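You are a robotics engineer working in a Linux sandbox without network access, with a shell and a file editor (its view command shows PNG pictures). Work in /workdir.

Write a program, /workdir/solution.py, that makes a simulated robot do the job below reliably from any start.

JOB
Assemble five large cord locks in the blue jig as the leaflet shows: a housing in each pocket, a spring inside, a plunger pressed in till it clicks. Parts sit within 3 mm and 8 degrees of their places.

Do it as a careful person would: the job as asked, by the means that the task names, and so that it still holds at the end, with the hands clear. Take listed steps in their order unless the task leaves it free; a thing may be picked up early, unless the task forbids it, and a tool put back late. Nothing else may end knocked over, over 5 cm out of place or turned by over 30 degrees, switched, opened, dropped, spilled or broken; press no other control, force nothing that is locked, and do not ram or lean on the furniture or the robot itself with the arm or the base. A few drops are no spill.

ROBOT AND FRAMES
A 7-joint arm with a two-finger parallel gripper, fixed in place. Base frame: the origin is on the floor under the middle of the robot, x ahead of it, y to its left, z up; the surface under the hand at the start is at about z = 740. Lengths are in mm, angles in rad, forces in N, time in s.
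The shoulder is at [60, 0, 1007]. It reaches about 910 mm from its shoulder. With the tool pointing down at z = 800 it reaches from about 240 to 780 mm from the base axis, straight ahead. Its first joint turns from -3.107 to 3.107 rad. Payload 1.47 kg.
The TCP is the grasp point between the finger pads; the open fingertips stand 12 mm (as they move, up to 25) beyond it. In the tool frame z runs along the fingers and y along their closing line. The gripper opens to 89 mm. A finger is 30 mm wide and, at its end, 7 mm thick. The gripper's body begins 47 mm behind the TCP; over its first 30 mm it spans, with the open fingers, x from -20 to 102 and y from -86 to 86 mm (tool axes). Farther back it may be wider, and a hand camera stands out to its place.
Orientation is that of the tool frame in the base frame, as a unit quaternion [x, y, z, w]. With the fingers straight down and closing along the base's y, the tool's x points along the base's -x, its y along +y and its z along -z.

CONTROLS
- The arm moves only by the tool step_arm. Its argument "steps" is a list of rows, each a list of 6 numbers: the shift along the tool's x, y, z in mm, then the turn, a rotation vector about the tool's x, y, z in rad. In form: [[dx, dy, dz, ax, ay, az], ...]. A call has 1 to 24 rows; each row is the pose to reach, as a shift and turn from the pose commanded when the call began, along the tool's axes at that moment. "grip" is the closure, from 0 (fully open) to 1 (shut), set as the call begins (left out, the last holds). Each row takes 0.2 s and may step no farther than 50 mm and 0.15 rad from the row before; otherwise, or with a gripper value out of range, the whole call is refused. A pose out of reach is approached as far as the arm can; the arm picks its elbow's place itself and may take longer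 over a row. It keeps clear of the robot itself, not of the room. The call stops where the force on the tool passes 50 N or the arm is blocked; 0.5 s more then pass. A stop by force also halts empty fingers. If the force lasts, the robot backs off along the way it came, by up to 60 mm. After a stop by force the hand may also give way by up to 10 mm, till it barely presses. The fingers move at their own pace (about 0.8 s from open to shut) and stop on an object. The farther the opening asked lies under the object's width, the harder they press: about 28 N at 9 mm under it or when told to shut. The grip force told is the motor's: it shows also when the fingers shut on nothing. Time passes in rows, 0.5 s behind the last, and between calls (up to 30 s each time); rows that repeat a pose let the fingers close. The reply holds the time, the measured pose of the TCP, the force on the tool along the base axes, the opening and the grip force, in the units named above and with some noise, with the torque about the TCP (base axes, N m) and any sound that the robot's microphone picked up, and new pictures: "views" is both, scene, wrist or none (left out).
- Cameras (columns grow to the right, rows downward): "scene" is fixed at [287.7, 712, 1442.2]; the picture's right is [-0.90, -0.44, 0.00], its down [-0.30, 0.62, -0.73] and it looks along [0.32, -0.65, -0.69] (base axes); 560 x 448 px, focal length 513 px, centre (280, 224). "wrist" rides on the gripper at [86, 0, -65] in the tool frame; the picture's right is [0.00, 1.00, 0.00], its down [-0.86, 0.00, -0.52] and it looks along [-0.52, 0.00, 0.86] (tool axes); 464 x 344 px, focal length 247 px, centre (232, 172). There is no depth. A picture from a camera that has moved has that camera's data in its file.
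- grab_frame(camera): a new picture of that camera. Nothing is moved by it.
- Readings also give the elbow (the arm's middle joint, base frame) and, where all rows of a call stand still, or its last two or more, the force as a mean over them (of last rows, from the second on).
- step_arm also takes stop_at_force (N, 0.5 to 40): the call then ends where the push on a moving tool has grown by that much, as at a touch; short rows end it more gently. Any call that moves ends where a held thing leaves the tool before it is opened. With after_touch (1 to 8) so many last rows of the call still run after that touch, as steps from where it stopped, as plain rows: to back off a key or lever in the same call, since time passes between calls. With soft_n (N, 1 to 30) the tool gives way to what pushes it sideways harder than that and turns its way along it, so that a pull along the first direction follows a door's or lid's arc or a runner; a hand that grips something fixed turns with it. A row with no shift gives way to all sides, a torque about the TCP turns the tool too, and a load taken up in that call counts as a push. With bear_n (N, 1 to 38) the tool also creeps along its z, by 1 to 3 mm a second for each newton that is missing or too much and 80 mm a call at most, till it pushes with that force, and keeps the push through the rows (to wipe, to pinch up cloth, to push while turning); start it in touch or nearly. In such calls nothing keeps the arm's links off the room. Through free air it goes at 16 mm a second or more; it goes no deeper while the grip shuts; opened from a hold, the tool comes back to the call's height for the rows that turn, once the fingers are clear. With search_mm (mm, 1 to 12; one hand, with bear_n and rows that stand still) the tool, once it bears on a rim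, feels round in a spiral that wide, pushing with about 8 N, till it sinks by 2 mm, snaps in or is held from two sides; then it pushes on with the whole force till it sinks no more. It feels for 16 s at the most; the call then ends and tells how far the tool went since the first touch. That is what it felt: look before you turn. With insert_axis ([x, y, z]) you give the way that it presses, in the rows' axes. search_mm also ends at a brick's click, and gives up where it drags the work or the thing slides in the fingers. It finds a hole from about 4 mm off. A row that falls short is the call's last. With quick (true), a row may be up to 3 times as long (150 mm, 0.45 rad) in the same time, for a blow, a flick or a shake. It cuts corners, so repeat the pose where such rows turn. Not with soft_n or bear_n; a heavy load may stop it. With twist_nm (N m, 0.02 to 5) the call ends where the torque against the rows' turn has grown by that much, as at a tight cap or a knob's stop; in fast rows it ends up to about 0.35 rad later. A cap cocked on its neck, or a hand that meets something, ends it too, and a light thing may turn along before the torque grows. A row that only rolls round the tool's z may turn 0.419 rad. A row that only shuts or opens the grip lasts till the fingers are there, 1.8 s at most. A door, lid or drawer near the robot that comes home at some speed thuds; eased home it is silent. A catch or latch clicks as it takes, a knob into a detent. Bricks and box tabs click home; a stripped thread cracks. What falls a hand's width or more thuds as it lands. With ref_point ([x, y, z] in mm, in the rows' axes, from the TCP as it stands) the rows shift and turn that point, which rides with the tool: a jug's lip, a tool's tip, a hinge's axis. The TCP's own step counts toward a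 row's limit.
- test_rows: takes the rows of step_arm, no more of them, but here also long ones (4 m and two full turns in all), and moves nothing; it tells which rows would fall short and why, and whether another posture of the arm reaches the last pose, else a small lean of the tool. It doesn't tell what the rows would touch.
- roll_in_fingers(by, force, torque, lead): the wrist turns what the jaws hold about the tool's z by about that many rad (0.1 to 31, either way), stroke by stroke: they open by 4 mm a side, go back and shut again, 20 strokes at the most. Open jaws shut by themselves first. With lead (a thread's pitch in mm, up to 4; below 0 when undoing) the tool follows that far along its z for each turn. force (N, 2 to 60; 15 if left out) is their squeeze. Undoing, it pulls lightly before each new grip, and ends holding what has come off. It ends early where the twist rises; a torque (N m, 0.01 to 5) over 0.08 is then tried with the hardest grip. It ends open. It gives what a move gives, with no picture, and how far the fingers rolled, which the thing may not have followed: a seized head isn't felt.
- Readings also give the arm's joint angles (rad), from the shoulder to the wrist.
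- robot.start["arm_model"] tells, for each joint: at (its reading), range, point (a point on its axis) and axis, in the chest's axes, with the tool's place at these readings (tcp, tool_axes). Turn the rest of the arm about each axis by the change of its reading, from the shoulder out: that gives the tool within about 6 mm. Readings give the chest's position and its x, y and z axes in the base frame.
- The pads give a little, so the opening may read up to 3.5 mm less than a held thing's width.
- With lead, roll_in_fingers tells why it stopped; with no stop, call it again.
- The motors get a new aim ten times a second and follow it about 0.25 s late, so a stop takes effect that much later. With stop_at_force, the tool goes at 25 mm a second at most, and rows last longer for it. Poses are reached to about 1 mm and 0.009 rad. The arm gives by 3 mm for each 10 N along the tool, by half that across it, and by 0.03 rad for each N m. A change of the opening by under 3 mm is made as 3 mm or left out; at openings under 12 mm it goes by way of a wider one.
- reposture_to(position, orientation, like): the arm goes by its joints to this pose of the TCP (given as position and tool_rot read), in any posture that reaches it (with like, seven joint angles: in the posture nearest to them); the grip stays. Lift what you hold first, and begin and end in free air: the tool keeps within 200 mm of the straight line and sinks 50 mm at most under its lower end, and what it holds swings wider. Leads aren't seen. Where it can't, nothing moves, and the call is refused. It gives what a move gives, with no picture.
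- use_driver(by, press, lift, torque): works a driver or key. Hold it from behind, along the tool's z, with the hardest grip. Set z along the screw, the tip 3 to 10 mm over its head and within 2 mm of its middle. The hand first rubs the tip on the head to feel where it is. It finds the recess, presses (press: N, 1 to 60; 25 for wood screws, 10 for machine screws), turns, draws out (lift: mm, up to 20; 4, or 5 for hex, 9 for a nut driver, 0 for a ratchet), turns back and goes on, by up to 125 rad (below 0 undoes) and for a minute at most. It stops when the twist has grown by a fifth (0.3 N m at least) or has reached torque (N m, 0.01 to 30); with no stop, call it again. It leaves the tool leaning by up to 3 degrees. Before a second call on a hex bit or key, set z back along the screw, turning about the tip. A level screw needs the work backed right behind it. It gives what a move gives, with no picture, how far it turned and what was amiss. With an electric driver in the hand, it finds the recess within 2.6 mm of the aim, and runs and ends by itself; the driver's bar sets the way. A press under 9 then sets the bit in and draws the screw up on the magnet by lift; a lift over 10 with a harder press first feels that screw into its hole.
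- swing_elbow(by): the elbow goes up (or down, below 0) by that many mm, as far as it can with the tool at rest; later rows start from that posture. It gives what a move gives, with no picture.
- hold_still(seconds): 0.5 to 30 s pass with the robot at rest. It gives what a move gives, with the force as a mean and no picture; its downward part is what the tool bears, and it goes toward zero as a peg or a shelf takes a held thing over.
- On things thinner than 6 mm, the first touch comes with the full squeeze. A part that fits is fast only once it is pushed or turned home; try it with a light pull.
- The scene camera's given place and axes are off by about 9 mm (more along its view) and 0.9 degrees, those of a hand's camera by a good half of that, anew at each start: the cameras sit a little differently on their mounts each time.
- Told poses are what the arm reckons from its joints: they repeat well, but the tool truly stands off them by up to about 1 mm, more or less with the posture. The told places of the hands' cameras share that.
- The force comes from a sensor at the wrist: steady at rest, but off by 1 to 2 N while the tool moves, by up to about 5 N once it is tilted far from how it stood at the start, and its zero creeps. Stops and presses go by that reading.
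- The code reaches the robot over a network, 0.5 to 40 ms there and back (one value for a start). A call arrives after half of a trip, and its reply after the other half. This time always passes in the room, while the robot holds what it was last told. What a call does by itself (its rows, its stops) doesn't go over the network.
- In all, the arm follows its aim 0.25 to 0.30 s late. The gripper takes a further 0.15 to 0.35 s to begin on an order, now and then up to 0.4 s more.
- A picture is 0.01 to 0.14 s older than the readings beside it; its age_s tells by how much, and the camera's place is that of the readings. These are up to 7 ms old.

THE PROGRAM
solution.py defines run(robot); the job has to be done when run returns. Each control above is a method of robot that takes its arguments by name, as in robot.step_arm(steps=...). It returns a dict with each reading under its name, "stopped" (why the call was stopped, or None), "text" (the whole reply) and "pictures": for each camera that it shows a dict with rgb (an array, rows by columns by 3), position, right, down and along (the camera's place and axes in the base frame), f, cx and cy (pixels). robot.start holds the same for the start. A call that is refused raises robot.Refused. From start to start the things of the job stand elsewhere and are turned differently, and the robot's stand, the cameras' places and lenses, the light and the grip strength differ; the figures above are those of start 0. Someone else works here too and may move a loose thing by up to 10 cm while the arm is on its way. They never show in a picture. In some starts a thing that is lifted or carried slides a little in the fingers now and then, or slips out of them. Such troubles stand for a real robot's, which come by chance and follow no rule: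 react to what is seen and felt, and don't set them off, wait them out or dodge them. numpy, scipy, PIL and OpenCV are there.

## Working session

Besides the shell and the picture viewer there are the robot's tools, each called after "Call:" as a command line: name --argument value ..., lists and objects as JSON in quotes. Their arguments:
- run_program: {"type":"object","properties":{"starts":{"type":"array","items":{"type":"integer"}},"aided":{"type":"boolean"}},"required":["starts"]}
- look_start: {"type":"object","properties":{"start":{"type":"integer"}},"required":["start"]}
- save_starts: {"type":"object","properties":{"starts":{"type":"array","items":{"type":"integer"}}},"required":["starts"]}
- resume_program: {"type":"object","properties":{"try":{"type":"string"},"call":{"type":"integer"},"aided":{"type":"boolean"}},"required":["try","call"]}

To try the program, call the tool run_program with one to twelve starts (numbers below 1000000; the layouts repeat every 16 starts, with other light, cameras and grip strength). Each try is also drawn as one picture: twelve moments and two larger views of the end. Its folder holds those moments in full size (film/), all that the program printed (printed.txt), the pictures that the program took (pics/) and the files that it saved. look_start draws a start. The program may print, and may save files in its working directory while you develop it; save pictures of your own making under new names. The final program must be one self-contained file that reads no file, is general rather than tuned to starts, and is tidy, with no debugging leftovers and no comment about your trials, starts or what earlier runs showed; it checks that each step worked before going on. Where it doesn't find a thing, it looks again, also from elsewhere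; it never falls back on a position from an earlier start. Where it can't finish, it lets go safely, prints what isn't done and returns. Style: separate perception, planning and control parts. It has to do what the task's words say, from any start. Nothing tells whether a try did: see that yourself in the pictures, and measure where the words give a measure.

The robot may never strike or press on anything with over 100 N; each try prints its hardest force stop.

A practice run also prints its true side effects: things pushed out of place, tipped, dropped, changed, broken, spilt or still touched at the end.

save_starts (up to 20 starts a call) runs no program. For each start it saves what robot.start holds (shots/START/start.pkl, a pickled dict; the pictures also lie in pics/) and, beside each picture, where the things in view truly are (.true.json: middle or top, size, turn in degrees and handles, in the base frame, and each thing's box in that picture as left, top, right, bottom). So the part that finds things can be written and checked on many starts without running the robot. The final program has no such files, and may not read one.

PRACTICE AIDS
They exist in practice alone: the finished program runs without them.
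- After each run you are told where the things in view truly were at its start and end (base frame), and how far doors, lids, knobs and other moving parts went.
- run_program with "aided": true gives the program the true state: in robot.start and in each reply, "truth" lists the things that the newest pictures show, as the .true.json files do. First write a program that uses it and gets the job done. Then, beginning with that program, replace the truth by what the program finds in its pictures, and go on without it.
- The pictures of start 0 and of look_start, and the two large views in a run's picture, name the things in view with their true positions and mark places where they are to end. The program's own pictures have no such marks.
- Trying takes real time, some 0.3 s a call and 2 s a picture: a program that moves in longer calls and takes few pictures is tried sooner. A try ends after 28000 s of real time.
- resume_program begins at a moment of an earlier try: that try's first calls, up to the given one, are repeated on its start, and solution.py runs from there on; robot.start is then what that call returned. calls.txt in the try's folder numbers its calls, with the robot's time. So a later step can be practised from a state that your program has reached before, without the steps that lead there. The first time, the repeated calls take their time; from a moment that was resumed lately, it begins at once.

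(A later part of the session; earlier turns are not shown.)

```bash
cd /workdir && cat src/30_kinematics.py src/32_grasps.py
```

```text
# ======================================================================
# Planning: postures and routes
# ======================================================================

class Kinematics:
    """The arm's joints: which posture reaches a pose, and which one the
    controller, moving its joints as little as it can, gets to along a way."""

    LEVER = np.array([1, 1, 1, 250.0, 250.0, 250.0])
    SWIVEL_COST = np.array([0, 0, 1.0, 0, 0.35, 0, 0.03])

    def __init__(self, start):
        model = start["arm_model"]
        chest = Pose(start["chest position"], np.array(start["chest axes"]).T)
        self.at = np.array(model["at"])
        self.low, self.high = np.array(model["range"]).T
        self.points = chest(model["point"])
        self.axes = unit(np.array(model["axis"]) @ chest.R.T)
        self.tool = chest * Pose(model["tcp"], np.array(model["tool_axes"]).T)
        self.shoulder, elbow, wrist = self.points[[1, 3, 4]]
        self.stretch = np.linalg.norm(elbow - self.shoulder) + np.linalg.norm(wrist - elbow) - 4
        wrist = self.tool.inverse()(wrist)
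        self.wrist_aside, self.wrist_back = math.hypot(wrist[0], wrist[1]), wrist[2]

    def forward(self, joints):
        """The tool's pose, the places of the joints and the Jacobian."""
        R, p = np.eye(3), np.zeros(3)
        axes, points = np.empty((7, 3)), np.empty((7, 3))
        for i, turn in enumerate(joints - self.at):
            axes[i], points[i] = R @ self.axes[i], R @ self.points[i] + p
            R = R @ rot(self.axes[i] * turn)
            p = points[i] - R @ self.points[i]
        tool = Pose(p, R) * self.tool
        return tool, points, np.c_[np.cross(axes, tool.p - points), axes].T * self.LEVER[:, None]

    def outward(self, point):
        return heading(np.asarray(point)[:2] - self.shoulder[:2])

    def may_reach(self, pose):
        x, y, z = (self.shoulder - pose.p) @ pose.R
        return math.hypot(math.hypot(x, y) - self.wrist_aside, z - self.wrist_back) < self.stretch

    def awkwardness(self, joints):
        return float(self.SWIVEL_COST @ joints ** 2 + 12 * (self.past_comfort(joints) ** 2).sum())

    def nimble(self, joints):
        """False near postures from which the tool can't go every way."""
        return np.linalg.svd(self.forward(joints)[2], compute_uv=False)[-1] > 45

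    def past_comfort(self, joints):
        return joints - np.clip(joints, self.low + 0.45, self.high - 0.45)

    def converge(self, joints, goal, steps, ease=0.0):
        """Joints that reach the goal, or None; `ease` slides them toward comfort."""
        for k in range(steps):
            tool, points, jacobian = self.forward(joints)
            miss = tool.gap(goal) * self.LEVER
            easing = ease if k < steps - 8 else 0.0
            if np.abs(miss).max() < 0.3 and not easing:
                within = np.all(joints > self.low + 0.1) and np.all(joints < self.high - 0.1)
                return joints if within and np.linalg.norm(points[4] - self.shoulder) < self.stretch + 1 else None
            wish = -easing * (self.SWIVEL_COST * joints + 12 * self.past_comfort(joints))
            wish = np.clip(wish, -0.3, 0.3)
            step = wish + jacobian.T @ np.linalg.solve(jacobian @ jacobian.T + 4 * np.eye(6), miss - jacobian @ wish)
            joints = joints + step * min(1.0, 0.4 / (np.abs(step).max() + 1e-9))
        return None

    def posture(self, pose):
        """An easy, elbow-up posture for the pose, or None."""
        if not self.may_reach(pose):
            return None
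        turn = self.outward(pose([0, 0, self.wrist_back]))
        roll = wrap(turn - heading(np.cross(UP, pose.R[:, 1])))
        best = None
        for swivel in (0.0, 0.8, -0.8):
            last = np.clip(wrap(roll - 0.5 * swivel), -2.6, 2.6)
            joints = self.converge(np.array([turn - 0.7 * swivel, 0.5, swivel, 1.7, 0, 0.8, last]), pose, 30, 0.6)
            if joints is not None and (best is None or self.awkwardness(joints) < self.awkwardness(best)):
                best = joints
            if best is not None and self.awkwardness(best) < 0.5:
                break
        return best if best is not None and self.awkwardness(best) < 2.2 else None

    def follow(self, joints, start, goal):
        """The postures along the straight way, or None where it can't be gone."""
        postures = []
        for pose in between(start, goal, 20.0, 0.07):
            before, joints = joints, self.converge(joints, pose, 8)
            if joints is None or np.abs(joints - before).max() > 0.35:
                return None
            postures.append(joints)
        return postures

    def sweep(self, first, last, depth=3):
        """Postures that lead to the last one by joint moves in which the tool hardly sags."""
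        middle = (first + last) / 2
        place = (self.forward(first)[0].p + self.forward(last)[0].p) / 2
        if depth == 0 or self.forward(middle)[0].p[2] > place[2] - 25:
            return [last]
        for _ in range(4):
            tool, _, jacobian = self.forward(middle)
            middle[:4] += np.linalg.pinv(jacobian[:3, :4]) @ (place - tool.p)
        return self.sweep(first, middle, depth - 1) + self.sweep(middle, last, depth - 1)

    def trace(self, first, last):
        """Poses of the tool along a joint move."""
        return [self.forward(joints)[0] for joints in np.linspace(first, last, 3 + int(np.abs(last - first).max() / 0.05))]

    def link_points(self, joints):
        """Points on the underside of the forearm and the wrist."""
        points = self.forward(joints)[1]
        centres = np.array([points[3], (points[3] + points[4]) / 2, points[4], (points[4] + points[6]) / 2, points[6]])
        around = 55 * unit(box((-1, 0, 1), (-1, 0, 1), (-1, -0.1)))
        return (centres[:, None] + around).reshape(-1, 3)


class Router:
    """Finds ways for the hand that keep clear of what stands on the bench."""

    EYE_SHIFTS = ((0, 0), (0, 25), (-35, 0), (35, 0), (-35, 35), (35, 30), (-80, 20), (70, 10), (70, 50),
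                  (110, 20), (-80, 80), (150, 30), (200, 50), (200, 130))    # toward the robot, and up

    def __init__(self, kinematics):
        self.kinematics = kinematics

    def clear(self, postures, relief, load):
        for joints in postures:
            tool = self.kinematics.forward(joints)[0]
            if relief.headroom(np.vstack([tool(load), self.kinematics.link_points(joints)]), 8) < 6:
                return False
        return True

    def routes(self, joints, start, goal, relief, load, then=None, lowest=0):
        """Ways up, across and down, the lowest first. Each is a list of legs
        (pose, posture); a leg without a posture is a straight line. `load` has
        the points of the hand and of what it holds, `then` is a pose to go on to."""
        arm = self.kinematics
        end = arm.posture(then or goal)
        if end is None:
            return
        if then is not None:
            end = (arm.follow(end, then, goal) or [end])[-1]
        for height in [TABLE_Z + h for h in (0, 75, 90, 105, 120, 140, 180, 240, 320) if h >= lowest]:
            first, second = (pose.shifted(UP * max(0.0, height - pose.p[2])) for pose in (start, goal))
            rise = arm.follow(joints, start, first)
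            if rise is None:
                continue
            across = arm.follow(rise[-1], first, second)
            sink = across and arm.follow(across[-1], second, goal)
            if sink and arm.awkwardness(sink[-1]) < arm.awkwardness(end) + 0.35 \
                    and (then is None or arm.follow(sink[-1], goal, then)) and self.clear(across[::2], relief, load):
                yield [(first, None), (second, None), (goal, None)]
            back = arm.follow(end, goal, second)
            if back and height >= TABLE_Z + 110:
                stops = arm.sweep(rise[-1], back[-1])
                passed = [q for a, b in zip(rise[-1:] + stops, stops)
                          for q in np.linspace(a, b, 4 + int(np.abs(b - a).max() / 0.08))]
                if self.clear(passed, relief, np.vstack([load, load + (0, 0, 15)])):
                    yield [(first, None), *[(arm.forward(q)[0], q) for q in stops[:-1]], (second, back[-1]), (goal, None)]

    def viewpoint(self, target, eye, relief, mount, load, yaw=None, overhead=False):
        """A pose from which the hand camera, at `eye` or as near there as may be, has the target
        in view beyond the fingers. For a view from `overhead` the hand turns rather than shifts."""
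        arm = self.kinematics
        outward = arm.outward(target)
        look_angle = math.atan2(-mount.R[0, 2], mount.R[2, 2])
        if overhead:
            options = itertools.product(((0, 0), (0, 30), (0, 60)), outward + np.array([0, 0.8, -0.8]), (0.17, 0.3, 0.42))
        else:
            options = itertools.product(self.EYE_SHIFTS, ([] if yaw is None else [yaw]) + [outward], (0.17,))
        for (back, up), facing, above_centre in options:
            place = eye - back * rot_z(outward)[:, 0] + up * UP
            ray = (target - place) @ rot_z(facing)
            R = hand_axes(facing, look_angle + math.atan2(ray[0], -ray[2]) - above_centre)
            pose = Pose(place - R @ mount.p, R)
            joints = arm.posture(pose) if relief.headroom(pose(load), 8) > 8 else None
            if joints is not None and arm.nimble(joints) and self.clear([joints], relief, load):
                return pose
        return None
# ======================================================================
# Planning: grasps and places
# ======================================================================

TILTS = np.radians([0, 10, -10, 20, -20, 30, -30, 35, -35, 40, -40, 45, -45, 50, 55, 60])
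FINGER_GAPS = ((5.0, 2, 0.0), (2.5, 1, 0.4), (2.0, 0, 0.9), (1.3, 0, 1.3))    # gap to the part, margin, cost
RELEASE_GAP = 3.5


class Target:
    """Where a part is to come to rest and how far above that it may be let go.
    An `exact` target, a seat in the jig, needs a firm and square grip."""

    def __init__(self, pose, drop, exact, cost=0.0):
        self.pose, self.drop, self.exact, self.cost = pose, drop, exact, cost


class Move:
    """One pick and place: `hold` is the tool's pose in the part's frame."""

    def __init__(self, part, grip, opening, hold, target, drop, cost):
        self.part, self.grip, self.opening, self.hold = part, grip, opening, hold
        self.target, self.drop, self.cost = target, drop, cost

    @property
    def pick(self):
        return self.part.pose * self.hold

    @property
    def place(self):
        return self.target.pose.shifted(UP * self.drop) * self.hold


def spins(pose, count):
    return [pose * Pose(R=rot_z(2 * math.pi * k / count)) for k in range(count)]


def stances(part):
    """The frames that fit the part equally well and put different axes between the fingers."""
    if part.kind is not SPRING:
        return [part]
    axis = part.pose.R[:, 2] * (1 if part.pose.R[2, 2] >= 0 else -1)
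    across = unit(np.cross(UP if axis[2] < 0.99 else [0, 1, 0], axis))
    level = Pose(part.pose.p, np.c_[across, np.cross(axis, across), axis])
    if axis[2] > 0.9:
        return [Part(SPRING, pose) for pose in spins(level, 24)[:12]]
    rolled = [Part(SPRING, level * Pose(R=rot_z(angle))) for angle in (0, 0.25, -0.25)]
    return rolled + [stance.end_for_end() for stance in rolled]


def skew_grips(part):
    """Grips on the ends or on opposite corners of a lying part: good enough to move it."""
    vertices, up, grips = part.kind.vertices, UP @ part.pose.R, []
    for angle in np.radians([0, 22, -22, 45, -45, 68, -68]) if part.lying else ():
        axis = unit(rot_z(angle) @ (part.pose.R[:, 2] * (1, 1, 0))) @ part.pose.R
        along = vertices @ axis
        ends = [vertices[side * along > (side * along).max() - 0.5] for side in (-1, 1)]
        patches = [end.mean(axis=0) + np.linspace(-0.5, 0.5, 8)[:, None] * np.ptp(end @ up) * up for end in ends]
        grips.append(Grip(axis, round(float(np.ptp(along)), 1), patches, 0.4 * bool(angle), square=False))
    return grips


def lean_cost(R, outward):
    """What an orientation of the tool costs; infinite where the camera or one finger would hang low."""
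    if abs(R[2, 1]) > 0.4 or R[2, 0] < -0.72 or R[2, 2] > -0.48:
        return math.inf
    return 0.5 * math.acos(min(1.0, -R[2, 2])) ** 2 + abs(R[2, 1]) + 0.01 * wrap(heading(R[:, 1]) + math.pi / 2 - outward) ** 4


def contact_quality(patch, places, R, reach):
    """For each place of the tool: how long the contact with the pads is, and what it costs.
    A contact counts only if it reaches some way in from the pads' edges."""
    local = (patch - places[:, None]) @ R
    from_side, from_tip = FINGER_HALF_WIDTH - np.abs(local[..., 0]), reach - local[..., 2]
    touching = (from_side > 2) & (from_tip > 0.7) & (local[..., 2] > -10)
    weights = touching / np.maximum(touching.sum(axis=1, keepdims=True), 1)
    middles = np.einsum("np,npk->nk", weights, local)
    spans = np.sqrt(12 * np.einsum("np,npk->n", weights, (local - middles[:, None]) ** 2))
    spans *= np.minimum(from_side, from_tip).max(axis=1) > 2.1
    return spans, 2 * ramp(spans, 8, 0) ** 2 + 0.15 * ramp(touching.mean(axis=1), 0.7, 0) + 0.01 * np.abs(middles[:, 0])


class Approach:
    """A part, a grip and an orientation of the tool, with the places at which that clears the ground."""

    ALONG = np.arange(-24, 24.1, 2)

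    def __init__(self, planner, part, grip, R):
        self.planner, self.part, self.grip, self.R = planner, part, grip, R
        self.near = Pose(part.pose.p - 22 * R[:, 2] + 8 * UP, R)
        self.cost = grip.cost + lean_cost(R, planner.kinematics.outward(part.pose.p))

    @cached_property
    def placings(self):
        """Rows of x, y, z, opening, length of contact and cost."""
        R, grip, reach = self.R, self.grip, finger_reach(self.grip.width)
        if not self.planner.kinematics.may_reach(self.near) or self.planner.is_barred(self.near):
            return np.zeros((0, 6))
        level = unit(np.cross(R[:, 1], UP))
        upward, rows = np.cross(level, R[:, 1]), []
        for gap, margin, gap_cost in FINGER_GAPS:
            openings = grip.width, grip.width + 2 * gap
            lowest = self.part.pose(grip.middle) - reach * R[:, 2] + self.ALONG[:, None] * level
            for _ in range(1 if upward[2] > 0.999 else 3):
                lowest -= self.planner.room(lowest, R, openings, margin)[:, None] * upward
            rises = np.tile(np.arange(0.0, 26), len(lowest))
            places = np.repeat(lowest, 26, axis=0) + rises[:, None] * upward
            within = (places + reach * R[:, 2] - self.part.pose.p) @ upward < 28
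            contacts = np.array([contact_quality(self.part.pose(patch), places[within], R, reach) for patch in grip.patches])
            spans, costs = contacts[:, 0].min(axis=0), contacts[:, 1].max(axis=0)
            costs += gap_cost + 0.03 * ramp(rises[within], 3, 0)
            rows.append(np.c_[places[within], np.full(len(spans), openings[1]), spans, costs][spans > 2.5])
        return np.vstack(rows)

    def move_to(self, target):
        """The best move to that target, or None."""
        carry = target.pose * self.part.pose.inverse()
        rows = self.placings[self.placings[:, 4] > (5 if target.exact else 0)]
        if not len(rows) or not self.planner.kinematics.may_reach((carry * self.near).shifted(UP * target.drop)):
            return None
        for cheapest in np.array_split(rows[rows[:, 5].argsort()], 1 + len(rows) // 300):
            room = self.planner.room(carry(cheapest[:, :3]), carry.R @ self.R, (self.grip.width + 2 * RELEASE_GAP,), 1)
            drops = np.maximum(0, -room)
            costs = cheapest[:, 5] + 0.015 * (drops - drops.min()) \
                + np.where(drops > target.drop, math.inf, 0.4 * ramp(target.drop - drops, 1.5, 0))
            k = costs.argmin()
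            if costs[k] < math.inf:
                hold = self.part.pose.inverse() * Pose(cheapest[k, :3], self.R)
                return Move(self.part, self.grip, cheapest[k, 3], hold, target, drops[k], costs[k])
        return None


class GraspPlanner:
    """Finds the cheapest way to take a part to one of some targets in one grasp."""

    def __init__(self, kinematics, relief, barred=()):
        self.kinematics, self.relief = kinematics, relief
        self.barred = barred         # poses of the tool at which a grasp has failed
        self.postures = {}

    def is_barred(self, pose):
        return any(np.abs(pose.gap(other) / (30, 30, 30, 0.3, 0.3, 0.3)).max() < 1 for other in self.barred)

    def posture_cost(self, pose):
        key = tuple(np.round(np.r_[pose.p / 8, pose.R.ravel() * 100]))
        if key not in self.postures:
            arm, cost = self.kinematics, math.inf
            joints = arm.posture(pose)
            if joints is not None and self.relief.headroom(arm.link_points(joints), 8) > 10 \
                    and arm.follow(joints, pose, pose.shifted(50 * UP)):
                cost = 0.3 * arm.awkwardness(joints) + (0 if arm.nimble(joints) else 1.5)
            self.postures[key] = cost
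        return self.postures[key]

    def room(self, places, R, openings, margin):
        """How far the hand could sink from each place, with the fingers at any of these openings."""
        fingers = np.vstack([finger_points(opening, 3.0) for opening in openings]) @ R.T
        body = body_points(max(openings)) @ R.T
        fingers, body = (points[points[:, 2] < fingers[:, 2].min() + top] for points, top in ((fingers, 45), (body, 130)))
        return np.minimum(self.relief.headrooms(places, fingers, margin) - 1, self.relief.headrooms(places, body, 6) - 5)

    def approaches(self, part):
        found = []
        pairs = list(itertools.product(stances(part), part.kind.grips)) + [(part, grip) for grip in skew_grips(part)]
        for (stance, grip), side in itertools.product(pairs, (1, -1)):
            closing = side * stance.pose.R @ grip.axis
            if abs(closing[2]) < 0.4:
                down = unit(closing * closing[2] - UP)
                upright = np.c_[np.cross(closing, down), closing, down]
                found += [Approach(self, stance, grip, upright @ rot_y(tilt)) for tilt in TILTS]
        return found

    def best_move(self, approaches, targets):
        options = [(approach.cost + target.cost + lean_cost(target.pose.R @ approach.part.pose.R.T @ approach.R,
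                                                            self.kinematics.outward(target.pose.p)), approach, target)
                   for approach in approaches for target in targets if approach.grip.square or not target.exact]
        best, least, patience = None, math.inf, 60
        for cost, approach, target in sorted(options, key=lambda option: option[0]):
            if cost >= least - 0.2 or patience == 0:
                break
            move = approach.move_to(target)
            if move is not None and cost + move.cost < least:
                move.cost += cost + self.posture_cost(move.pick)
                if move.cost < least and move.cost + self.posture_cost(move.place) < least:
                    move.cost += self.posture_cost(move.place)
                    best, least = move, move.cost
            patience -= move is not None and best is not None
        return best


def seat_targets(kind, seat):
    """A spring is best centred by the fingers along the housing's width, where the mouth doesn't guide it."""
    if kind is SPRING:
        return [Target(pose, kind.drop, True, cost) for pose, cost in zip(spins(seat, 4), (0, 0.2, 0, 0.2))]
    return [Target(pose, kind.drop, True) for pose in spins(seat, 2)]


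def free_spots(relief, shoulder, count=2):
    """Places on the bare table in front of the jig, in easy reach and with room all round."""
    room = cv2.distanceTransform((relief.heights < 0.5).astype(np.uint8), cv2.DIST_L2, 5)
    local = box(np.arange(-200, 201, 10), np.arange(-220, -59, 10), (0,))
    cells, places = (local[:, :2] - Relief.CORNER).astype(int), relief.frame(local)
    merit = np.minimum(room[cells[:, 1], cells[:, 0]], 70) - 0.03 * np.abs(local[:, 0]) \
        - 0.2 * np.abs(np.linalg.norm((places - shoulder)[:, :2], axis=1) - 450)
    spots = []
    for _ in range(count):
        spots.append(places[merit.argmax()])
        merit[np.linalg.norm(places - spots[-1], axis=1) < 70] = -math.inf
    return spots


def table_rests(kind):
    """The ways to set a part down: how it is let go, how it then comes to rest, and the cost.
    A spring that leans a little rights itself, and a plunger tips over on its face."""
    if kind is PLUNGER:
        return [(ON_FACE, ON_FACE, 0.0), (ON_EDGE, ON_EDGE, 0.6), (rot_x(0.8), ON_FACE, 0.6)]
    if kind is SPRING:
        return [(UPRIGHT, UPRIGHT, 0.0), (rot_x(math.radians(10)), UPRIGHT, 0.2), (ON_FACE, ON_FACE, 0.3)]
    return [(UPRIGHT, UPRIGHT, 0.0), (ON_FACE, ON_FACE, 0.3), (ON_EDGE, ON_EDGE, 0.6)]


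def table_targets(planner, part, seats, spots):
    """For each spot and way to set the part down, the targets there, costed with the move on to a seat."""
    kind, in_the_open = part.kind, any(part.distance(spot) < 10 for spot in spots)
    for spot, (release, rest, cost) in itertools.product(spots, table_rests(kind)):
        targets = []
        for turn in np.arange(2 if release is UPRIGHT else 8) * math.pi / 4:
            let_go, settled = (Pose(spot + UP * kind.lift(R), rot_z(planner.kinematics.outward(spot) + turn) @ R)
                               for R in (release, rest))
            onward = planner.best_move(planner.approaches(Part(kind, settled)), seats) if seats else None
            if onward is not None or not in_the_open:
                total = cost + 0.4 + (0 if not seats else 2.5 if onward is None else onward.cost)
                targets += [Target(pose, 1.5, False, total) for pose in spins(let_go, 4 if kind is SPRING else 2)]
        yield targets


def plan_move(planner, part, seat=None):
    """A move that takes the part to its seat, or else to a place on the table
    from which it can be taken there; without a seat, to any free place."""
    approaches = planner.approaches(part)
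    if not any(len(approach.placings) for approach in approaches):
        return None
    seats = [] if seat is None else seat_targets(part.kind, seat)
    best = planner.best_move(approaches, seats)
    if best is not None and best.cost < (1.25 if part.lying else 0.7):
        return best
    for targets in table_targets(planner, part, seats, free_spots(planner.relief, planner.kinematics.shoulder)):
        move = planner.best_move(approaches, targets)
        if move is not None:
            return move if best is None or move.cost < best.cost else best
    return best


def plan_drag(planner, part):
    """For a part that the fingers can't get around: the poses between which the
    shut fingertips, bearing on its top, draw it into the open. None if there are none."""
    relief, fingers = planner.relief, finger_points(0)
    bottom, top = part.vertices[:, 2].min(), np.r_[part.pose.p[:2], part.vertices[:, 2].max()]
    space = cv2.distanceTransform((relief.heights < 4.5).astype(np.uint8), cv2.DIST_L2, 5)
    ways = [np.arange(0, 31, 2)[:, None] * rot_z(angle)[:, 0] for angle in np.arange(24) * math.pi / 12]
    ways = [way for way in ways if relief.under(top + way[2:], 2).max() < bottom + 3]
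    merits = [min(sample(space, relief.into(top + way[-1:])[:, :2] - Relief.CORNER)[0], 30) for way in ways]
    options = []
    for yaw, tilt in itertools.product(np.arange(24) * math.pi / 12, np.radians([0, 20, -20, 40, -40, 50, 60])):
        R = hand_axes(yaw, tilt)
        heights = fingers @ R[2]
        start = Pose(top - R @ fingers[heights < heights.min() + 0.3].mean(axis=0), R)
        options += [(lean_cost(R, planner.kinematics.outward(top)) - 0.1 * merit, start, way)
                    for way, merit in zip(ways, merits) if merit > 6 and not planner.is_barred(start)]
    for _, start, way in sorted(options, key=lambda option: option[0]):
        if planner.room(start.p + way, start.R, (0,), 1).min() > 0.5 and planner.posture_cost(start) < 1:
            return start, start.shifted(way[-1])
    return None
```

```bash
cd /workdir && cat src/40_arm.py src/45_pilot.py src/50_handling.py
```

```text
# ======================================================================
# Control: the arm
# ======================================================================

class Trouble(Exception):
    """A step didn't work."""


class Blocked(Trouble):
    """A grasp didn't work, and isn't to be tried the same way again."""


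class Missing(Trouble):
    """A part isn't where it was thought to be."""

    def __init__(self, place):
        super().__init__("it is gone from its place")
        self.place = place


class Arm:
    """Straight moves, touches and grips; it keeps count of the commanded pose,
    from which the robot measures its rows."""

    def __init__(self, robot):
        self.robot = robot
        self.reading = robot.start
        self.aim = self.pose
        self.held = None             # the width of what the fingers hold

    @property
    def pose(self):
        return tool_pose(self.reading)

    @property
    def joints(self):
        return np.array(self.reading["joint angles"])

    @property
    def opening(self):
        return self.reading["opening"]

    @property
    def force(self):
        return np.array(self.reading["force"])

    @property
    def sounds(self):
        return str(self.reading.get("heard", ""))

    def check_hold(self):
        if self.held and (self.opening < 4 or "left the tool" in str(self.reading["stopped"])):
            self.held = None
            raise Trouble("it slipped out of the fingers")

    def rows(self, poses):
        steps = [self.aim.gap(pose) for pose in poses]
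        return [[float(v) for v in np.r_[s[:3] @ self.aim.R, s[3:] @ self.aim.R]] for s in steps]

    def run_rows(self, poses, **options):
        """Go through the poses; True if nothing stopped the tool on the way."""
        for k in range(0, len(poses), 24):
            part = poses[k:k + 24]
            start = self.aim
            self.reading = self.robot.step_arm(steps=self.rows(part), **options)
            self.aim = part[-1]
            miss = self.pose.gap(self.aim)
            if self.reading["stopped"] or np.linalg.norm(miss[:3]) > 12 or np.linalg.norm(miss[3:]) > 0.08:
                self.aim = self.pose
                way = part[-1].p - start.p
                if "row's line" in self.reading["text"] and np.linalg.norm(way) > 1:
                    way = unit(way)
                    self.aim = Pose(start.p + way * (way @ (self.pose.p - start.p)), start.R)
                log("stop", self.reading["stopped"], miss) if "as was asked" not in str(self.reading["stopped"]) else None
                self.check_hold()
                return False
            self.check_hold()
        return True

    def line(self, goal, mm=40.0, **options):
        return self.run_rows(between(self.aim, goal, mm, 0.13), **options)

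    def settle(self, tolerance=0.5):
        """Take out what the readings still show between the tool and its aim."""
        goal = self.aim
        for _ in range(4):
            miss = self.pose.gap(goal)
            if np.linalg.norm(miss[:2]) < tolerance and abs(miss[2]) < 1.5 * tolerance \
                    and np.linalg.norm(miss[3:]) < 0.008:
                break
            self.run_rows([goal.nudged(0.7 * miss)] * 2)
            self.aim = goal

    def feel(self, shift, force, mm=1.0):
        """Move by `shift` till the push has grown by `force`; True at a touch."""
        return not self.line(self.aim.shifted(shift), mm=mm, stop_at_force=force)

    def swing(self, goal, joints, trace=()):
        """Go by the joints or, if the robot won't, through the poses that this would `trace`;
        True if the tool got there."""
        quaternion = Rotation.from_matrix(goal.R).as_quat()
        try:
            self.reading = self.robot.reposture_to(
                position=goal.p.tolist(), orientation=quaternion.tolist(), like=joints.tolist())
        except self.robot.Refused:
            log("refused", self.joints, joints)
            stops = [self.aim, *trace[1:-1], goal]
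            return bool(trace) and self.run_rows([pose for a, b in zip(stops, stops[1:]) for pose in between(a, b, 30, 0.12)])
        arrived = not self.reading["stopped"] and np.linalg.norm(self.pose.p - goal.p) < 8
        self.aim = goal if arrived else self.pose
        self.check_hold()
        return arrived

    def shove(self, shift, rows=2):
        """Shift the aim against something that holds the tool back."""
        poses = [self.aim.shifted(shift * (k + 1) / rows) for k in range(rows)]
        self.reading = self.robot.step_arm(steps=self.rows(poses))
        self.aim = self.pose if self.reading["stopped"] else poses[-1]

    def open_to(self, width):
        self.held = None
        self.reading = self.robot.step_arm(steps=[[0] * 6], grip=float(np.clip(1 - width / FULL_OPENING, 0, 1)))

    def grip(self):
        """Shut the fingers; returns the width that they stop at."""
        self.open_to(0)
        self.held = self.opening if self.opening > 4 else None
        return self.opening

    def mean_force(self):
        self.reading = self.robot.hold_still(seconds=0.5)
        self.check_hold()
        return np.array(self.reading.get("mean force", self.force))


def between(start, goal, mm, rad):
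    """Evenly spaced poses on the straight way from start (left out) to goal."""
    step = start.gap(goal)
    count = max(1, math.ceil(np.linalg.norm(step[:3]) / mm), math.ceil(np.linalg.norm(step[3:]) / rad))
    return [start.nudged(step * k / count) for k in range(1, count + 1)]
# ======================================================================
# Control: going places and taking pictures
# ======================================================================

class Pilot:
    """Takes the hand to poses and viewpoints, over what is known of the bench."""

    def __init__(self, robot):
        self.robot, self.arm = robot, Arm(robot)
        self.kinematics = Kinematics(robot.start)
        self.router = Router(self.kinematics)
        self.camera = Camera(robot.start)

    def travel(self, goal, relief, cargo=None, then=None):
        """Go to the goal, in a posture that can go on to `then`; True if it got
        there. `cargo` has the points of a held thing in the tool frame."""
        arm = self.arm
        load = hand_points(arm.opening, 6)
        load = load if cargo is None else np.vstack([load, cargo])
        for lowest in (0, 0, 140, 240):
            legs = next(self.router.routes(arm.joints, arm.aim, goal, relief, load, then, lowest), None)
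            if legs is None:
                log("no route", arm.joints, arm.aim.p, goal.p)
                return False
            if all(self.fly(pose, joints) for pose, joints in legs) and np.linalg.norm(arm.pose.p - goal.p) < 3 \
                    and (then is None or self.kinematics.follow(arm.joints, goal, then)):
                return True
            log("again", arm.joints, arm.pose.p - goal.p)
        return False

    def fly(self, pose, joints):
        if joints is not None:
            return self.arm.swing(pose, joints, self.kinematics.trace(self.arm.joints, joints))
        return np.abs(self.arm.aim.gap(pose) * Kinematics.LEVER).max() < 0.05 or self.arm.line(pose)

    def picture(self):
        self.arm.run_rows([self.arm.aim], views="wrist")
        return View(self.arm.reading, self.camera)

    def look(self, target, eye, relief, **wishes):
        """A view of the target from about `eye`, or None."""
        pose = self.router.viewpoint(target, eye, relief, self.camera.mount, hand_points(self.arm.opening, 8), **wishes)
        return self.picture() if pose is not None and self.travel(pose, relief) else None
# ======================================================================
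# Control: picking, placing and pressing
# ======================================================================

TOUCH = 3.5                          # the force that counts as a touch
PROBES = [(0, 0), (0, -1.6), (0, 1.6), (1.7, 0), (-1.7, 0), (0, 0), (0, -3.2), (0, 3.2)]    # around a seat, in the jig's axes


class Handler:
    """The steps of handling one part. Each raises Trouble if it doesn't work."""

    def __init__(self, pilot, bench):
        self.pilot, self.arm, self.bench = pilot, pilot.arm, bench

    def go(self, goal, cargo=None, then=None):
        if not self.pilot.travel(goal, self.bench.airspace(), cargo, then):
            raise Trouble("no way there")

    def above(self, pose, points, height):
        """The pose raised till these points of the tool frame are that high over all that is near."""
        lack = height - self.bench.relief().headroom(pose(points), 10)
        return pose.shifted(UP * max(lack, 0.0))

    def hover(self, move):
        """Go over the part with the fingers set for it; returns the view from there."""
        self.arm.open_to(move.opening)
        self.go(self.above(move.pick, finger_points(move.opening), 14), then=move.pick)
        return self.pilot.picture()

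    def pick(self, move):
        arm, goal = self.arm, move.pick
        top = Pose([*goal.p[:2], arm.aim.p[2]], goal.R)
        arm.line(top)
        arm.settle()
        if arm.feel(goal.p - top.p, TOUCH, mm=2.0):
            short = arm.pose.p[2] - goal.p[2]
            log("pick touch", short)
            if short > 2.5:
                arm.line(top)
                raise Blocked("the fingers met something on the way down")
            arm.line(goal.shifted(UP * (short + 0.7)))
        arm.settle()
        taken_at = arm.pose
        width = arm.grip()
        log("grip", width, "miss", goal.gap(taken_at))
        fits = -4 < width - move.grip.width < 1.5 if move.grip.square else width > 5
        if not fits:
            arm.open_to(move.opening)
            arm.line(top)
            raise Blocked(f"the fingers closed to {width:.1f} mm")
        miss = goal.gap(taken_at).reshape(2, 3) @ goal.R * ((1, 0, 1), (0, 1, 0))    # the fingers take out the rest
        move.hold = move.hold * Pose(miss[0], rot(miss[1]))
        arm.line(top, mm=15.0)
        keep("lift", self.pilot.picture() and arm.reading, move)

    def carry(self, move):
        """Bring the held part over its target."""
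        cargo = move.hold.inverse()(move.part.kind.vertices)
        load = np.vstack([cargo, finger_points(move.opening)])
        over = self.above(move.place, load, 10)
        if move.target.exact:
            self.go(over.shifted(-30 * self.bench.jig.R[:, 1]), cargo, then=move.place)
            keep("hand", self.pilot.picture() and self.arm.reading, move)
            self.arm.line(over)
        else:
            self.go(over, cargo, then=move.place)

    def lower(self, move):
        """Let the part down till it touches; at a seat, try around it till it goes in."""
        arm, goal = self.arm, move.place
        entry = -self.bench.relief().headroom((goal * move.hold.inverse())(move.part.kind.vertices), 3)
        height = max(entry, 0) + 5
        for probe in PROBES if move.target.exact else PROBES[:1]:
            start = goal.shifted(self.bench.jig.R @ (*probe, height))
            arm.line(start, mm=10.0)
            arm.settle()
            arm.feel(-UP * (height + 2), TOUCH)
            log("lower", probe, "at", self.bench.jig.R.T @ (arm.pose.p - goal.p))
            if arm.pose.p[2] < goal.p[2] + max(move.target.drop - move.drop + 2, 4.5):
                return
            arm.line(start, mm=5.0)
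        raise Trouble("it doesn't go in" if move.target.exact else "something is in the way")

    def let_go(self, move):
        """Open a little and rise straight up."""
        arm = self.arm
        arm.open_to(arm.held + 2 * RELEASE_GAP + 1)
        arm.line(arm.aim.shifted(UP * 12), mm=6.0)
        arm.line(arm.aim.shifted(UP * 25))

    def put_back(self, move):
        cargo = move.hold.inverse()(move.part.kind.vertices)
        self.go(self.above(move.pick, np.vstack([cargo, finger_points(move.opening)]), 10), cargo, then=move.pick)
        self.arm.feel(move.pick.p - self.arm.aim.p, TOUCH, mm=1.5)
        self.let_go(move)

    def drag(self, start, end):
        """Bear lightly on a part with the shut fingertips and draw it along."""
        arm = self.arm
        arm.open_to(0)
        self.go(self.above(start, finger_points(0), 10), then=start)
        arm.settle()
        touched = arm.feel(start.p - 3 * UP - arm.aim.p, TOUCH)
        log("drag touch", touched, arm.pose.p - start.p)
        if touched and arm.pose.p[2] < start.p[2] + 3:
            arm.shove(-0.8 * UP)
            arm.feel(end.p - start.p, 3 * TOUCH, mm=2.0)
            log("dragged", arm.pose.p - end.p, arm.force)
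        arm.line(arm.aim.shifted(UP * 35), mm=12.0)

    def press(self, pocket):
        """Push the plunger down with the shut fingertips; True if it clicked."""
        arm, jig = self.arm, self.bench.jig
        top = Pose(jig([POCKET_XS[pocket], 0, PLUNGER_TOP + finger_reach(0)]), hand_axes(heading(jig.R[:, 1])))
        arm.open_to(0)
        self.go(top.shifted(UP * 14), then=top)
        arm.settle()
        free = arm.mean_force()
        touched = arm.feel(-UP * 19, TOUCH)
        log("press touch", touched, arm.pose.p - top.p)
        clicked = False
        if touched and arm.pose.p[2] < top.p[2] + 8:
            start = arm.pose
            for _ in range(16):
                push, drift = arm.force - free, arm.pose.p - start.p
                if clicked or push[2] > 34 or drift[2] < -6:
                    break
                aside = np.clip(0.2 * push - 0.8 * drift, -1.5, 1.5) * (1, 1, 0)
                arm.shove(aside - UP * (3.5 if push[2] < 15 else 1.8))
                clicked = "snap" in arm.sounds or "click" in arm.sounds
                log("   push", arm.force - free, arm.pose.p - start.p, arm.sounds)
            arm.shove(start.p - arm.aim.p, rows=3)
        arm.line(top.shifted(UP * 25), mm=12.0)
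        return clicked
```

```bash
cd /workdir && cat src/60_job.py x_log.py x_chaos.py build.sh replay.py
```

```text
# ======================================================================
# The job
# ======================================================================

JIG_LOOKS = [((0, -40, 220), 0), ((-60, 50, 170), 0), ((-70, -30, 180), 0.8), ((20, -40, 190), 1.6),
             ((60, 50, 170), 0), ((70, -30, 180), -0.8), ((-20, -40, 190), -1.6)]    # eye in the jig's frame, turn
TRIES = 16                           # for each step at each pocket
SURVEYS = 4                          # further searches of the whole bench


class Job:
    def __init__(self, robot):
        self.robot, self.pilot = robot, Pilot(robot)
        self.arm, self.kinematics = self.pilot.arm, self.pilot.kinematics
        self.bench = self.handler = None
        self.clicked, self.tries, self.surveys_left = set(), collections.Counter(), SURVEYS
        self.barred, self.failures = [], []      # poses of the tool, and places of parts, at which a try failed

    # ---- looking ----

    def find_jig(self):
        """The jig's rough frame from the scene camera, or else from looks around."""
        shoulder = self.kinematics.shoulder
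        jig = spot_jig(View(self.robot.start), shoulder)
        for bearing in (0.0, -0.8, 0.8, -1.5, 1.5):
            if jig is not None:
                break
            pose = Pose(shoulder + rot_z(bearing) @ (330, 0, 130), hand_axes(bearing, 0.9))
            joints = self.kinematics.posture(pose)
            if joints is not None and self.arm.swing(pose, joints):
                jig = spot_jig(View(self.robot.grab_frame(camera="scene")), shoulder) \
                    or spot_jig(self.pilot.picture(), shoulder)
        if jig is None:
            raise Trouble("the jig wasn't found")
        return jig

    def measure_jig(self, jig):
        """The jig's exact frame and the views that gave it; calibrates the hand camera."""
        for _ in range(3):
            relief, away = blind_relief(jig), heading(jig.R[:, 1])
            views = [self.pilot.look(jig([0, 0, JIG_SIZE[2]]), jig(eye), relief, yaw=away - turn) for eye, turn in JIG_LOOKS]
            views = list(filter(None, views))
            if len(views) > 3:
                jig, agreement = calibrate(views, jig, self.pilot.camera)
                log("jig", jig.p, agreement, self.pilot.camera.mount.p)
                if agreement > 0.7:
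                    return jig, views
        raise Trouble("the jig couldn't be measured")

    def sweep(self, jig, relief, shift=(0, 0, 0)):
        """Views of the whole bench, row by row."""
        places = [np.add((x, y, 0), shift) for row, y in enumerate((120, -5, -130))
                  for x in (225, 75, -75, -225)[::1 - 2 * (row % 2)]]
        views = [self.pilot.look(jig(place - (0, 20, 0)), jig(place + (0, 0, 250)), relief) for place in places]
        return list(filter(None, views))

    def search_bench(self):
        """Look into the pockets and over the whole bench again, from other places than before."""
        self.surveys_left -= 1
        for pocket in set(POCKETS) - self.clicked:
            self.look_into(pocket)
        shift = rot_z(2.1 * self.surveys_left) @ (35, 0, 0)
        self.bench.take_stock(self.sweep(self.bench.jig, self.bench.airspace(), shift), 350)
        log("stock", [(p.kind.name[0], p.pose.p.round(), round(p.score, 2)) for p in self.bench.loose])
        self.barred = []

    def look_at(self, place, offset, **wishes):
        """A view of the place from that offset: outward, to the left and up."""
        eye = place + rot_z(self.kinematics.outward(place)) @ offset
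        return self.pilot.look(place, eye, self.bench.airspace(), **wishes)

    def search_near(self, place, radius=125):
        """Find anew all parts around a place."""
        place = np.r_[place[:2], self.bench.jig.p[2]]
        views = list(filter(None, [self.look_at(place, offset) for offset in ((-35, -65, 230), (50, 0, 230), (-35, 65, 230))]))
        if views:
            self.bench.forget(place, radius)
            found = self.bench.notice(views, place, radius + 10)
            log("near", [(p.kind.name, p.pose.p, p.score) for p in found])

    def inspect(self, part):
        """Close views of a loose part, with its pose brought up to date from them."""
        place, views, shown = part.pose.p, [], True
        for side in (35, -55):
            views += filter(None, [self.look_at(place, (25, side, 155))])
            shown = not views or self.bench.confirm(part, views)
            if views and shown and part.score > SURE[part.kind]:
                break
        if not shown:
            raise Missing(place)
        if views:
            self.bench.notice(views, place, 70, SURE)
        return views

    def look_into(self, pocket):
        """Look straight down into a pocket, and note how many parts are seated there."""
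        view = self.look_at(self.bench.seat(SPRING, pocket).p, (0, 0, 155), overhead=True)
        keep("seat", self.arm.reading, ("any", pocket))
        if view is None:
            raise Trouble(f"there is no view of pocket {pocket + 1}")
        self.bench.counts[pocket] = self.bench.count_in(pocket, view)
        return self.bench.counts[pocket]

    # ---- handling ----

    def planner(self, part):
        return GraspPlanner(self.kinematics, self.bench.relief(without=part), self.barred)

    def shift_part(self, part, pocket):
        """Move a part to its seat, if this pocket is due to get it, or to a better
        place on the table. False if there is no way to take it."""
        bench, handler = self.bench, self.handler
        views, due = self.inspect(part), part.kind is KINDS[bench.counts[pocket]]
        move = plan_move(self.planner(part), part, bench.seat(part.kind, pocket) if due else None)
        log(part.kind.name, pocket, part.pose.p, part.score, describe(move, self.kinematics))
        if move is None:
            return False
        stance = part.pose.inverse() * move.part.pose
        try:
            last = handler.hover(move)
            keep("hover", self.arm.reading, move)
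            if bench.in_sight(part, last) and not all(bench.confirm(part, some, turned=False) for some in ([last], views + [last])):
                raise Missing(part.pose.p)
            move.part = Part(part.kind, part.pose * stance)
            handler.pick(move)
        except (Blocked, Missing):
            self.barred.append(move.pick)
            raise
        bench.loose.remove(part)
        try:
            handler.carry(move)
            handler.lower(move)
        except Trouble:
            if self.arm.held:
                self.barred.append(move.pick)
                handler.put_back(move)
            raise
        handler.let_go(move)
        if not move.target.exact:
            bench.loose.append(Part(part.kind, move.target.pose, part.score))
        elif self.look_into(pocket) <= KINDS.index(part.kind):
            raise Trouble(f"it doesn't show in pocket {pocket + 1}")
        else:
            self.barred, self.failures = [], [place for place in self.failures if part.distance(place) > 8]
        return True

    def drag_part(self, part, pocket):
        """Draw a part out of a tight spot. False if there is no way to."""
        way = plan_drag(self.planner(part), part) if part.lying else None
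        log("drag", part.kind.name, part.pose.p, way and (way[1].p - way[0].p, way[0].R[:, 2]))
        if way is None:
            return False
        self.failures.append(part.pose.p)
        self.barred.append(way[0])
        self.handler.drag(*way)
        self.arm.open_to(30)
        self.search_near(part.pose.p, 70)
        return True

    def options(self, kind):
        """What may be done toward seating a part of this kind, as (rank, action, part): clear the jig,
        bring a part, make room around one or draw it out. Doubts and failures set an option back."""
        own = [part for part in self.bench.loose if part.kind is kind]
        for part in self.bench.loose:
            setback = 2.5 * sum(part.distance(place) < 8 for place in self.failures) + part.distance(self.arm.pose.p) / 1000
            doubt = 20 * max(0.0, SURE[part.kind] - part.score)
            if self.bench.on_jig(part):
                yield from ((setback, self.shift_part, part), (setback + doubt + 1, self.drag_part, part))
            elif part in own:
                yield from ((setback + doubt + 2, self.shift_part, part), (setback + doubt + 6, self.drag_part, part))
            elif any(part.distance(other.pose.p) < 55 for other in own):
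                yield setback + doubt + 5, self.shift_part, part

    def fill(self, kind, pocket):
        """One move toward getting a part of this kind into its seat, or else a search for one."""
        for rank, action, part in sorted(self.options(kind), key=lambda option: option[0]):
            if rank > 7 + 2 * (SURVEYS - self.surveys_left) and self.surveys_left:
                break
            try:
                if action(part, pocket):
                    return
            except Trouble:
                self.failures.append(part.pose.p)
                raise
        if self.surveys_left:
            self.search_bench()

    def press(self, pocket):
        if self.handler.press(pocket):
            self.clicked.add(pocket)
        else:
            self.look_into(pocket)
            raise Trouble("the plunger didn't click")

    def next_pocket(self):
        """The pocket that is next in the leaflet's order, or None when there is no more to do."""
        counts = self.bench.counts
        waiting = [k for k in POCKETS if k not in self.clicked and self.tries[k, counts[k]] < TRIES]
        return min(waiting, key=lambda k: min(counts[k], 2), default=None)

    def assemble(self):
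        jig, views = self.measure_jig(self.find_jig())
        self.arm.open_to(30)
        self.bench = Bench(jig, views + self.sweep(jig, blind_relief(jig)))
        log("stock", [(p.kind.name[0], round(p.score, 2)) for p in self.bench.loose])
        self.handler = Handler(self.pilot, self.bench)
        for pocket in iter(self.next_pocket, None):
            count = self.bench.counts[pocket]
            self.tries[pocket, count] += 1
            try:
                self.fill(KINDS[count], pocket) if count < len(KINDS) else self.press(pocket)
            except Trouble as trouble:
                if self.arm.held:
                    raise
                print(f"Pocket {pocket + 1}, {KINDS[min(count, 2)].name}: {trouble}; looking again.")
                self.arm.open_to(30)
                self.search_near(trouble.place if isinstance(trouble, Missing) else self.arm.pose.p)
                if not isinstance(trouble, (Missing, Blocked)):
                    self.look_into(pocket)

    def withdraw(self):
        """Let go of whatever is still held, gently, and take the hand clear."""
        arm = self.arm
        if arm.held:
            arm.feel(UP * (TABLE_Z - arm.aim.p[2]), TOUCH, mm=2.0)
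            arm.open_to(arm.held + 2 * RELEASE_GAP)
        arm.line(arm.aim.shifted(UP * max(0.0, TABLE_Z + 200 - arm.aim.p[2])))

    def report(self):
        for pocket in POCKETS:
            if pocket not in self.clicked:
                lacking = [f"no {kind.name}" for kind in KINDS[self.bench.counts[pocket] if self.bench else 0:]]
                print(f"Not done: pocket {pocket + 1} has {', '.join(lacking) or 'a plunger that did not click'}.")
        print(f"{len(self.clicked)} of {len(POCKETS)} cord locks are assembled.")


def run(robot):
    job = Job(robot)
    try:
        job.assemble()
    except (Trouble, robot.Refused) as trouble:
        print(f"Stopped: {trouble}.")
    job.withdraw()
    job.report()
import pickle,time,traceback,os
np.set_printoptions(suppress=True,linewidth=200,precision=2)
KEPT=[]; JOB=[]
def fmt(a):
    if isinstance(a,np.ndarray): return str(a.round(2).tolist()).replace(', ',',')
    if isinstance(a,(float,np.floating)): return f'{a:.2f}'
    if isinstance(a,(list,tuple)): return '('+' '.join(fmt(b) for b in a)+')'
    return str(a)
class Cap(BaseException): pass
def log(*a):
    if JOB[0].arm.reading['time_s']>2300 and not JOB[1:]:
        JOB.append(1); raise Cap('time cap')
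    with open('log.txt','a') as f: f.write(f"{JOB[0].arm.reading['time_s']:6.0f} "+' '.join(fmt(b) for b in a)+'\n')
_print=print
def print(*a):
    log(*a)
    if not str(a[0]).startswith('  '): _print(*a)
def pp(P): return (P.p,P.R)
def keep(tag,reading,what):
    r=dict(reading); r['tag']=tag
    if isinstance(what,Move): 
        r['what']=dict(kind=what.part.kind.name,part=pp(what.part.pose),hold=pp(what.hold),target=pp(what.target.pose),drop=what.drop)
        if r.get('truth'):
            P=what.part.pose if tag=='hover' else tool_pose(r)*what.hold.inverse()
            T=[t for t in r['truth'] if t['name']=='large '+what.part.kind.name]
            if T:
                t=min(T,key=lambda t:np.linalg.norm(t['centre']-P.p)); log('   truth',tag,t['centre']-P.p,'tool',(t['centre']-P.p)@tool_pose(r).R,'tilt',t.get('tilt'),'yaw',t.get('yaw'),'exp',math.degrees(math.acos(min(1,P.R[2,2]))))
    else: r['what']=what
    r['mount']=pp(JOB[0].pilot.camera.mount); r['jig']=pp(JOB[0].bench.jig); KEPT.append(r)
def describe(m,k):
    if m is None: return 'NONE'
    d=lambda P:f"t{math.degrees(math.asin(P.R[2,0])):.0f} y{math.degrees(wrap(heading(np.cross(UP,P.R[:,1]))-k.outward(P.p))):.0f}"
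    return f"{'SEAT' if m.target.exact else 'STAGE'} {'sq' if m.grip.square else 'SKEW'}{m.grip.width} gap{(m.opening-m.grip.width)/2:.1f} {d(m.pick)} -> {d(m.place)} tip{fmt(m.hold([0,0,24]).round())} drop{m.drop:.1f} cost{m.cost:.2f}"
_init=Job.__init__
def init(self,robot): _init(self,robot); JOB.append(self)
Job.__init__=init
TAPE=[]
class Tape:
    def __init__(s,r): s._r=r; s.start=r.start; s.Refused=r.Refused; TAPE.append(dict(r.start))
    def __getattr__(s,n):
        def f(**k):
            try: a=getattr(s._r,n)(**k)
            except s.Refused as e: TAPE.append((n,k,str(e))); raise
            TAPE.append((n,k,dict(a))); return a
        return f
_run=run
def run(robot):
    robot=Tape(robot)
    t0=time.time(); c0=time.process_time()
    try: _run(robot)
    except (Exception,Cap): _print(traceback.format_exc()[-900:])
    pickle.dump((KEPT,TAPE),open('kept.pkl','wb')); _print(f"sim {JOB[0].arm.reading['time_s']:.0f}s real {time.time()-t0:.0f}s cpu {time.process_time()-c0:.0f}s")
import random
_carry=Handler.carry; SEEN=collections.Counter()
def carry(self,move):
    n=int(os.getcwd().split('start')[-1]); k=move.part.kind.name
    if n in CHAOS and move.target.exact:
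        SEEN[k]+=1; rnd=random.Random(f'{n}{k}{SEEN[k]}{SALT}')
        if SEEN[k] in ((3,) if k=='housing' else (2,5)):
            cargo=move.hold.inverse()(move.part.kind.vertices); load=np.vstack([cargo,finger_points(move.opening)])
            over=self.above(move.place,load,10).shifted(self.bench.jig.R@(rnd.uniform(-35,35),rnd.uniform(-30,35),rnd.uniform(5,25)))
            if self.pilot.travel(over,self.bench.airspace(),cargo):
                self.arm.open_to(self.arm.held+8); self.pilot.picture(); P=(over*move.hold.inverse()).p
                T=[t for t in self.arm.reading.get('truth') or [] if t['name']=='large '+k]
                log('CHAOS from',self.bench.ground.into(P).round(),[(self.bench.ground.into(t['centre']).round(),t['tilt']) for t in T if np.linalg.norm((t['centre']-P)[:2])<90])
                raise Trouble('test drop')
    _carry(self,move)
Handler.carry=carry
CHAOS=(0,1,2,99,101,104); SALT=0
#!/bin/bash
# build.sh [extra.py] : concatenates src/*.py (+ extra) into solution.py ; lib.py is the same without extra
cd /workdir
python3 - "$@" <<'P'
import glob,sys
parts=[open(f).read().strip('\n') for f in sorted(glob.glob('src/*.py'))]
lib='\n\n\n'.join(parts)+'\n'
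open('lib.py','w').write(lib)
open('solution.py','w').write(lib+''.join('\n\n'+open(f).read() for f in sys.argv[1:]))
P
"""replay(run, until): feeds a run's recorded replies to the current code (lib + x_log); returns the Job at time `until`."""
import pickle,os,sys,numpy as np
class Stop(BaseException): pass
class Refused(Exception): pass
class Fake:
    Refused=Refused
    def __init__(s,tape,until): s.start=tape[0]; s.tape=tape; s.i=0; s.until=until; s.warned=False
    def __getattr__(s,n):
        def f(**k):
            s.i+=1
            if s.i>=len(s.tape): raise Stop
            m,kk,a=s.tape[s.i]
            if m!=n: print('DIVERGED at',s.i,m,n); raise Stop
            if n=='step_arm' and not s.warned and np.abs(np.array(k['steps'][-1])-kk['steps'][-1]).max()>3: print('drift at',s.i,a['time_s']); s.warned=True
            if isinstance(a,str): raise Refused(a)
            if a['time_s']>s.until: raise Stop
            return a
        return f
def replay(run,until,own=True,patch=None,quiet=False):
    tape=pickle.load(open(run+'/kept.pkl','rb'))[1]
    G={'__name__':'sol'}; src=open(run+'/solution.py' if own else '/workdir/solution.py').read(); exec(compile(src.replace('os.getcwd()',repr(run)),'sol','exec'),G)
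    G['log']=(lambda *a:None) if quiet else lambda *a:print(f"{G['JOB'][0].arm.reading['time_s']:6.0f}",*map(G['fmt'],a)); G['keep']=lambda *a:None
    if patch: patch(G)
    try: G['_run'](Fake(tape,until))
    except Stop: G['TB']=sys.exc_info()[2]
    return G['JOB'][0],G
```

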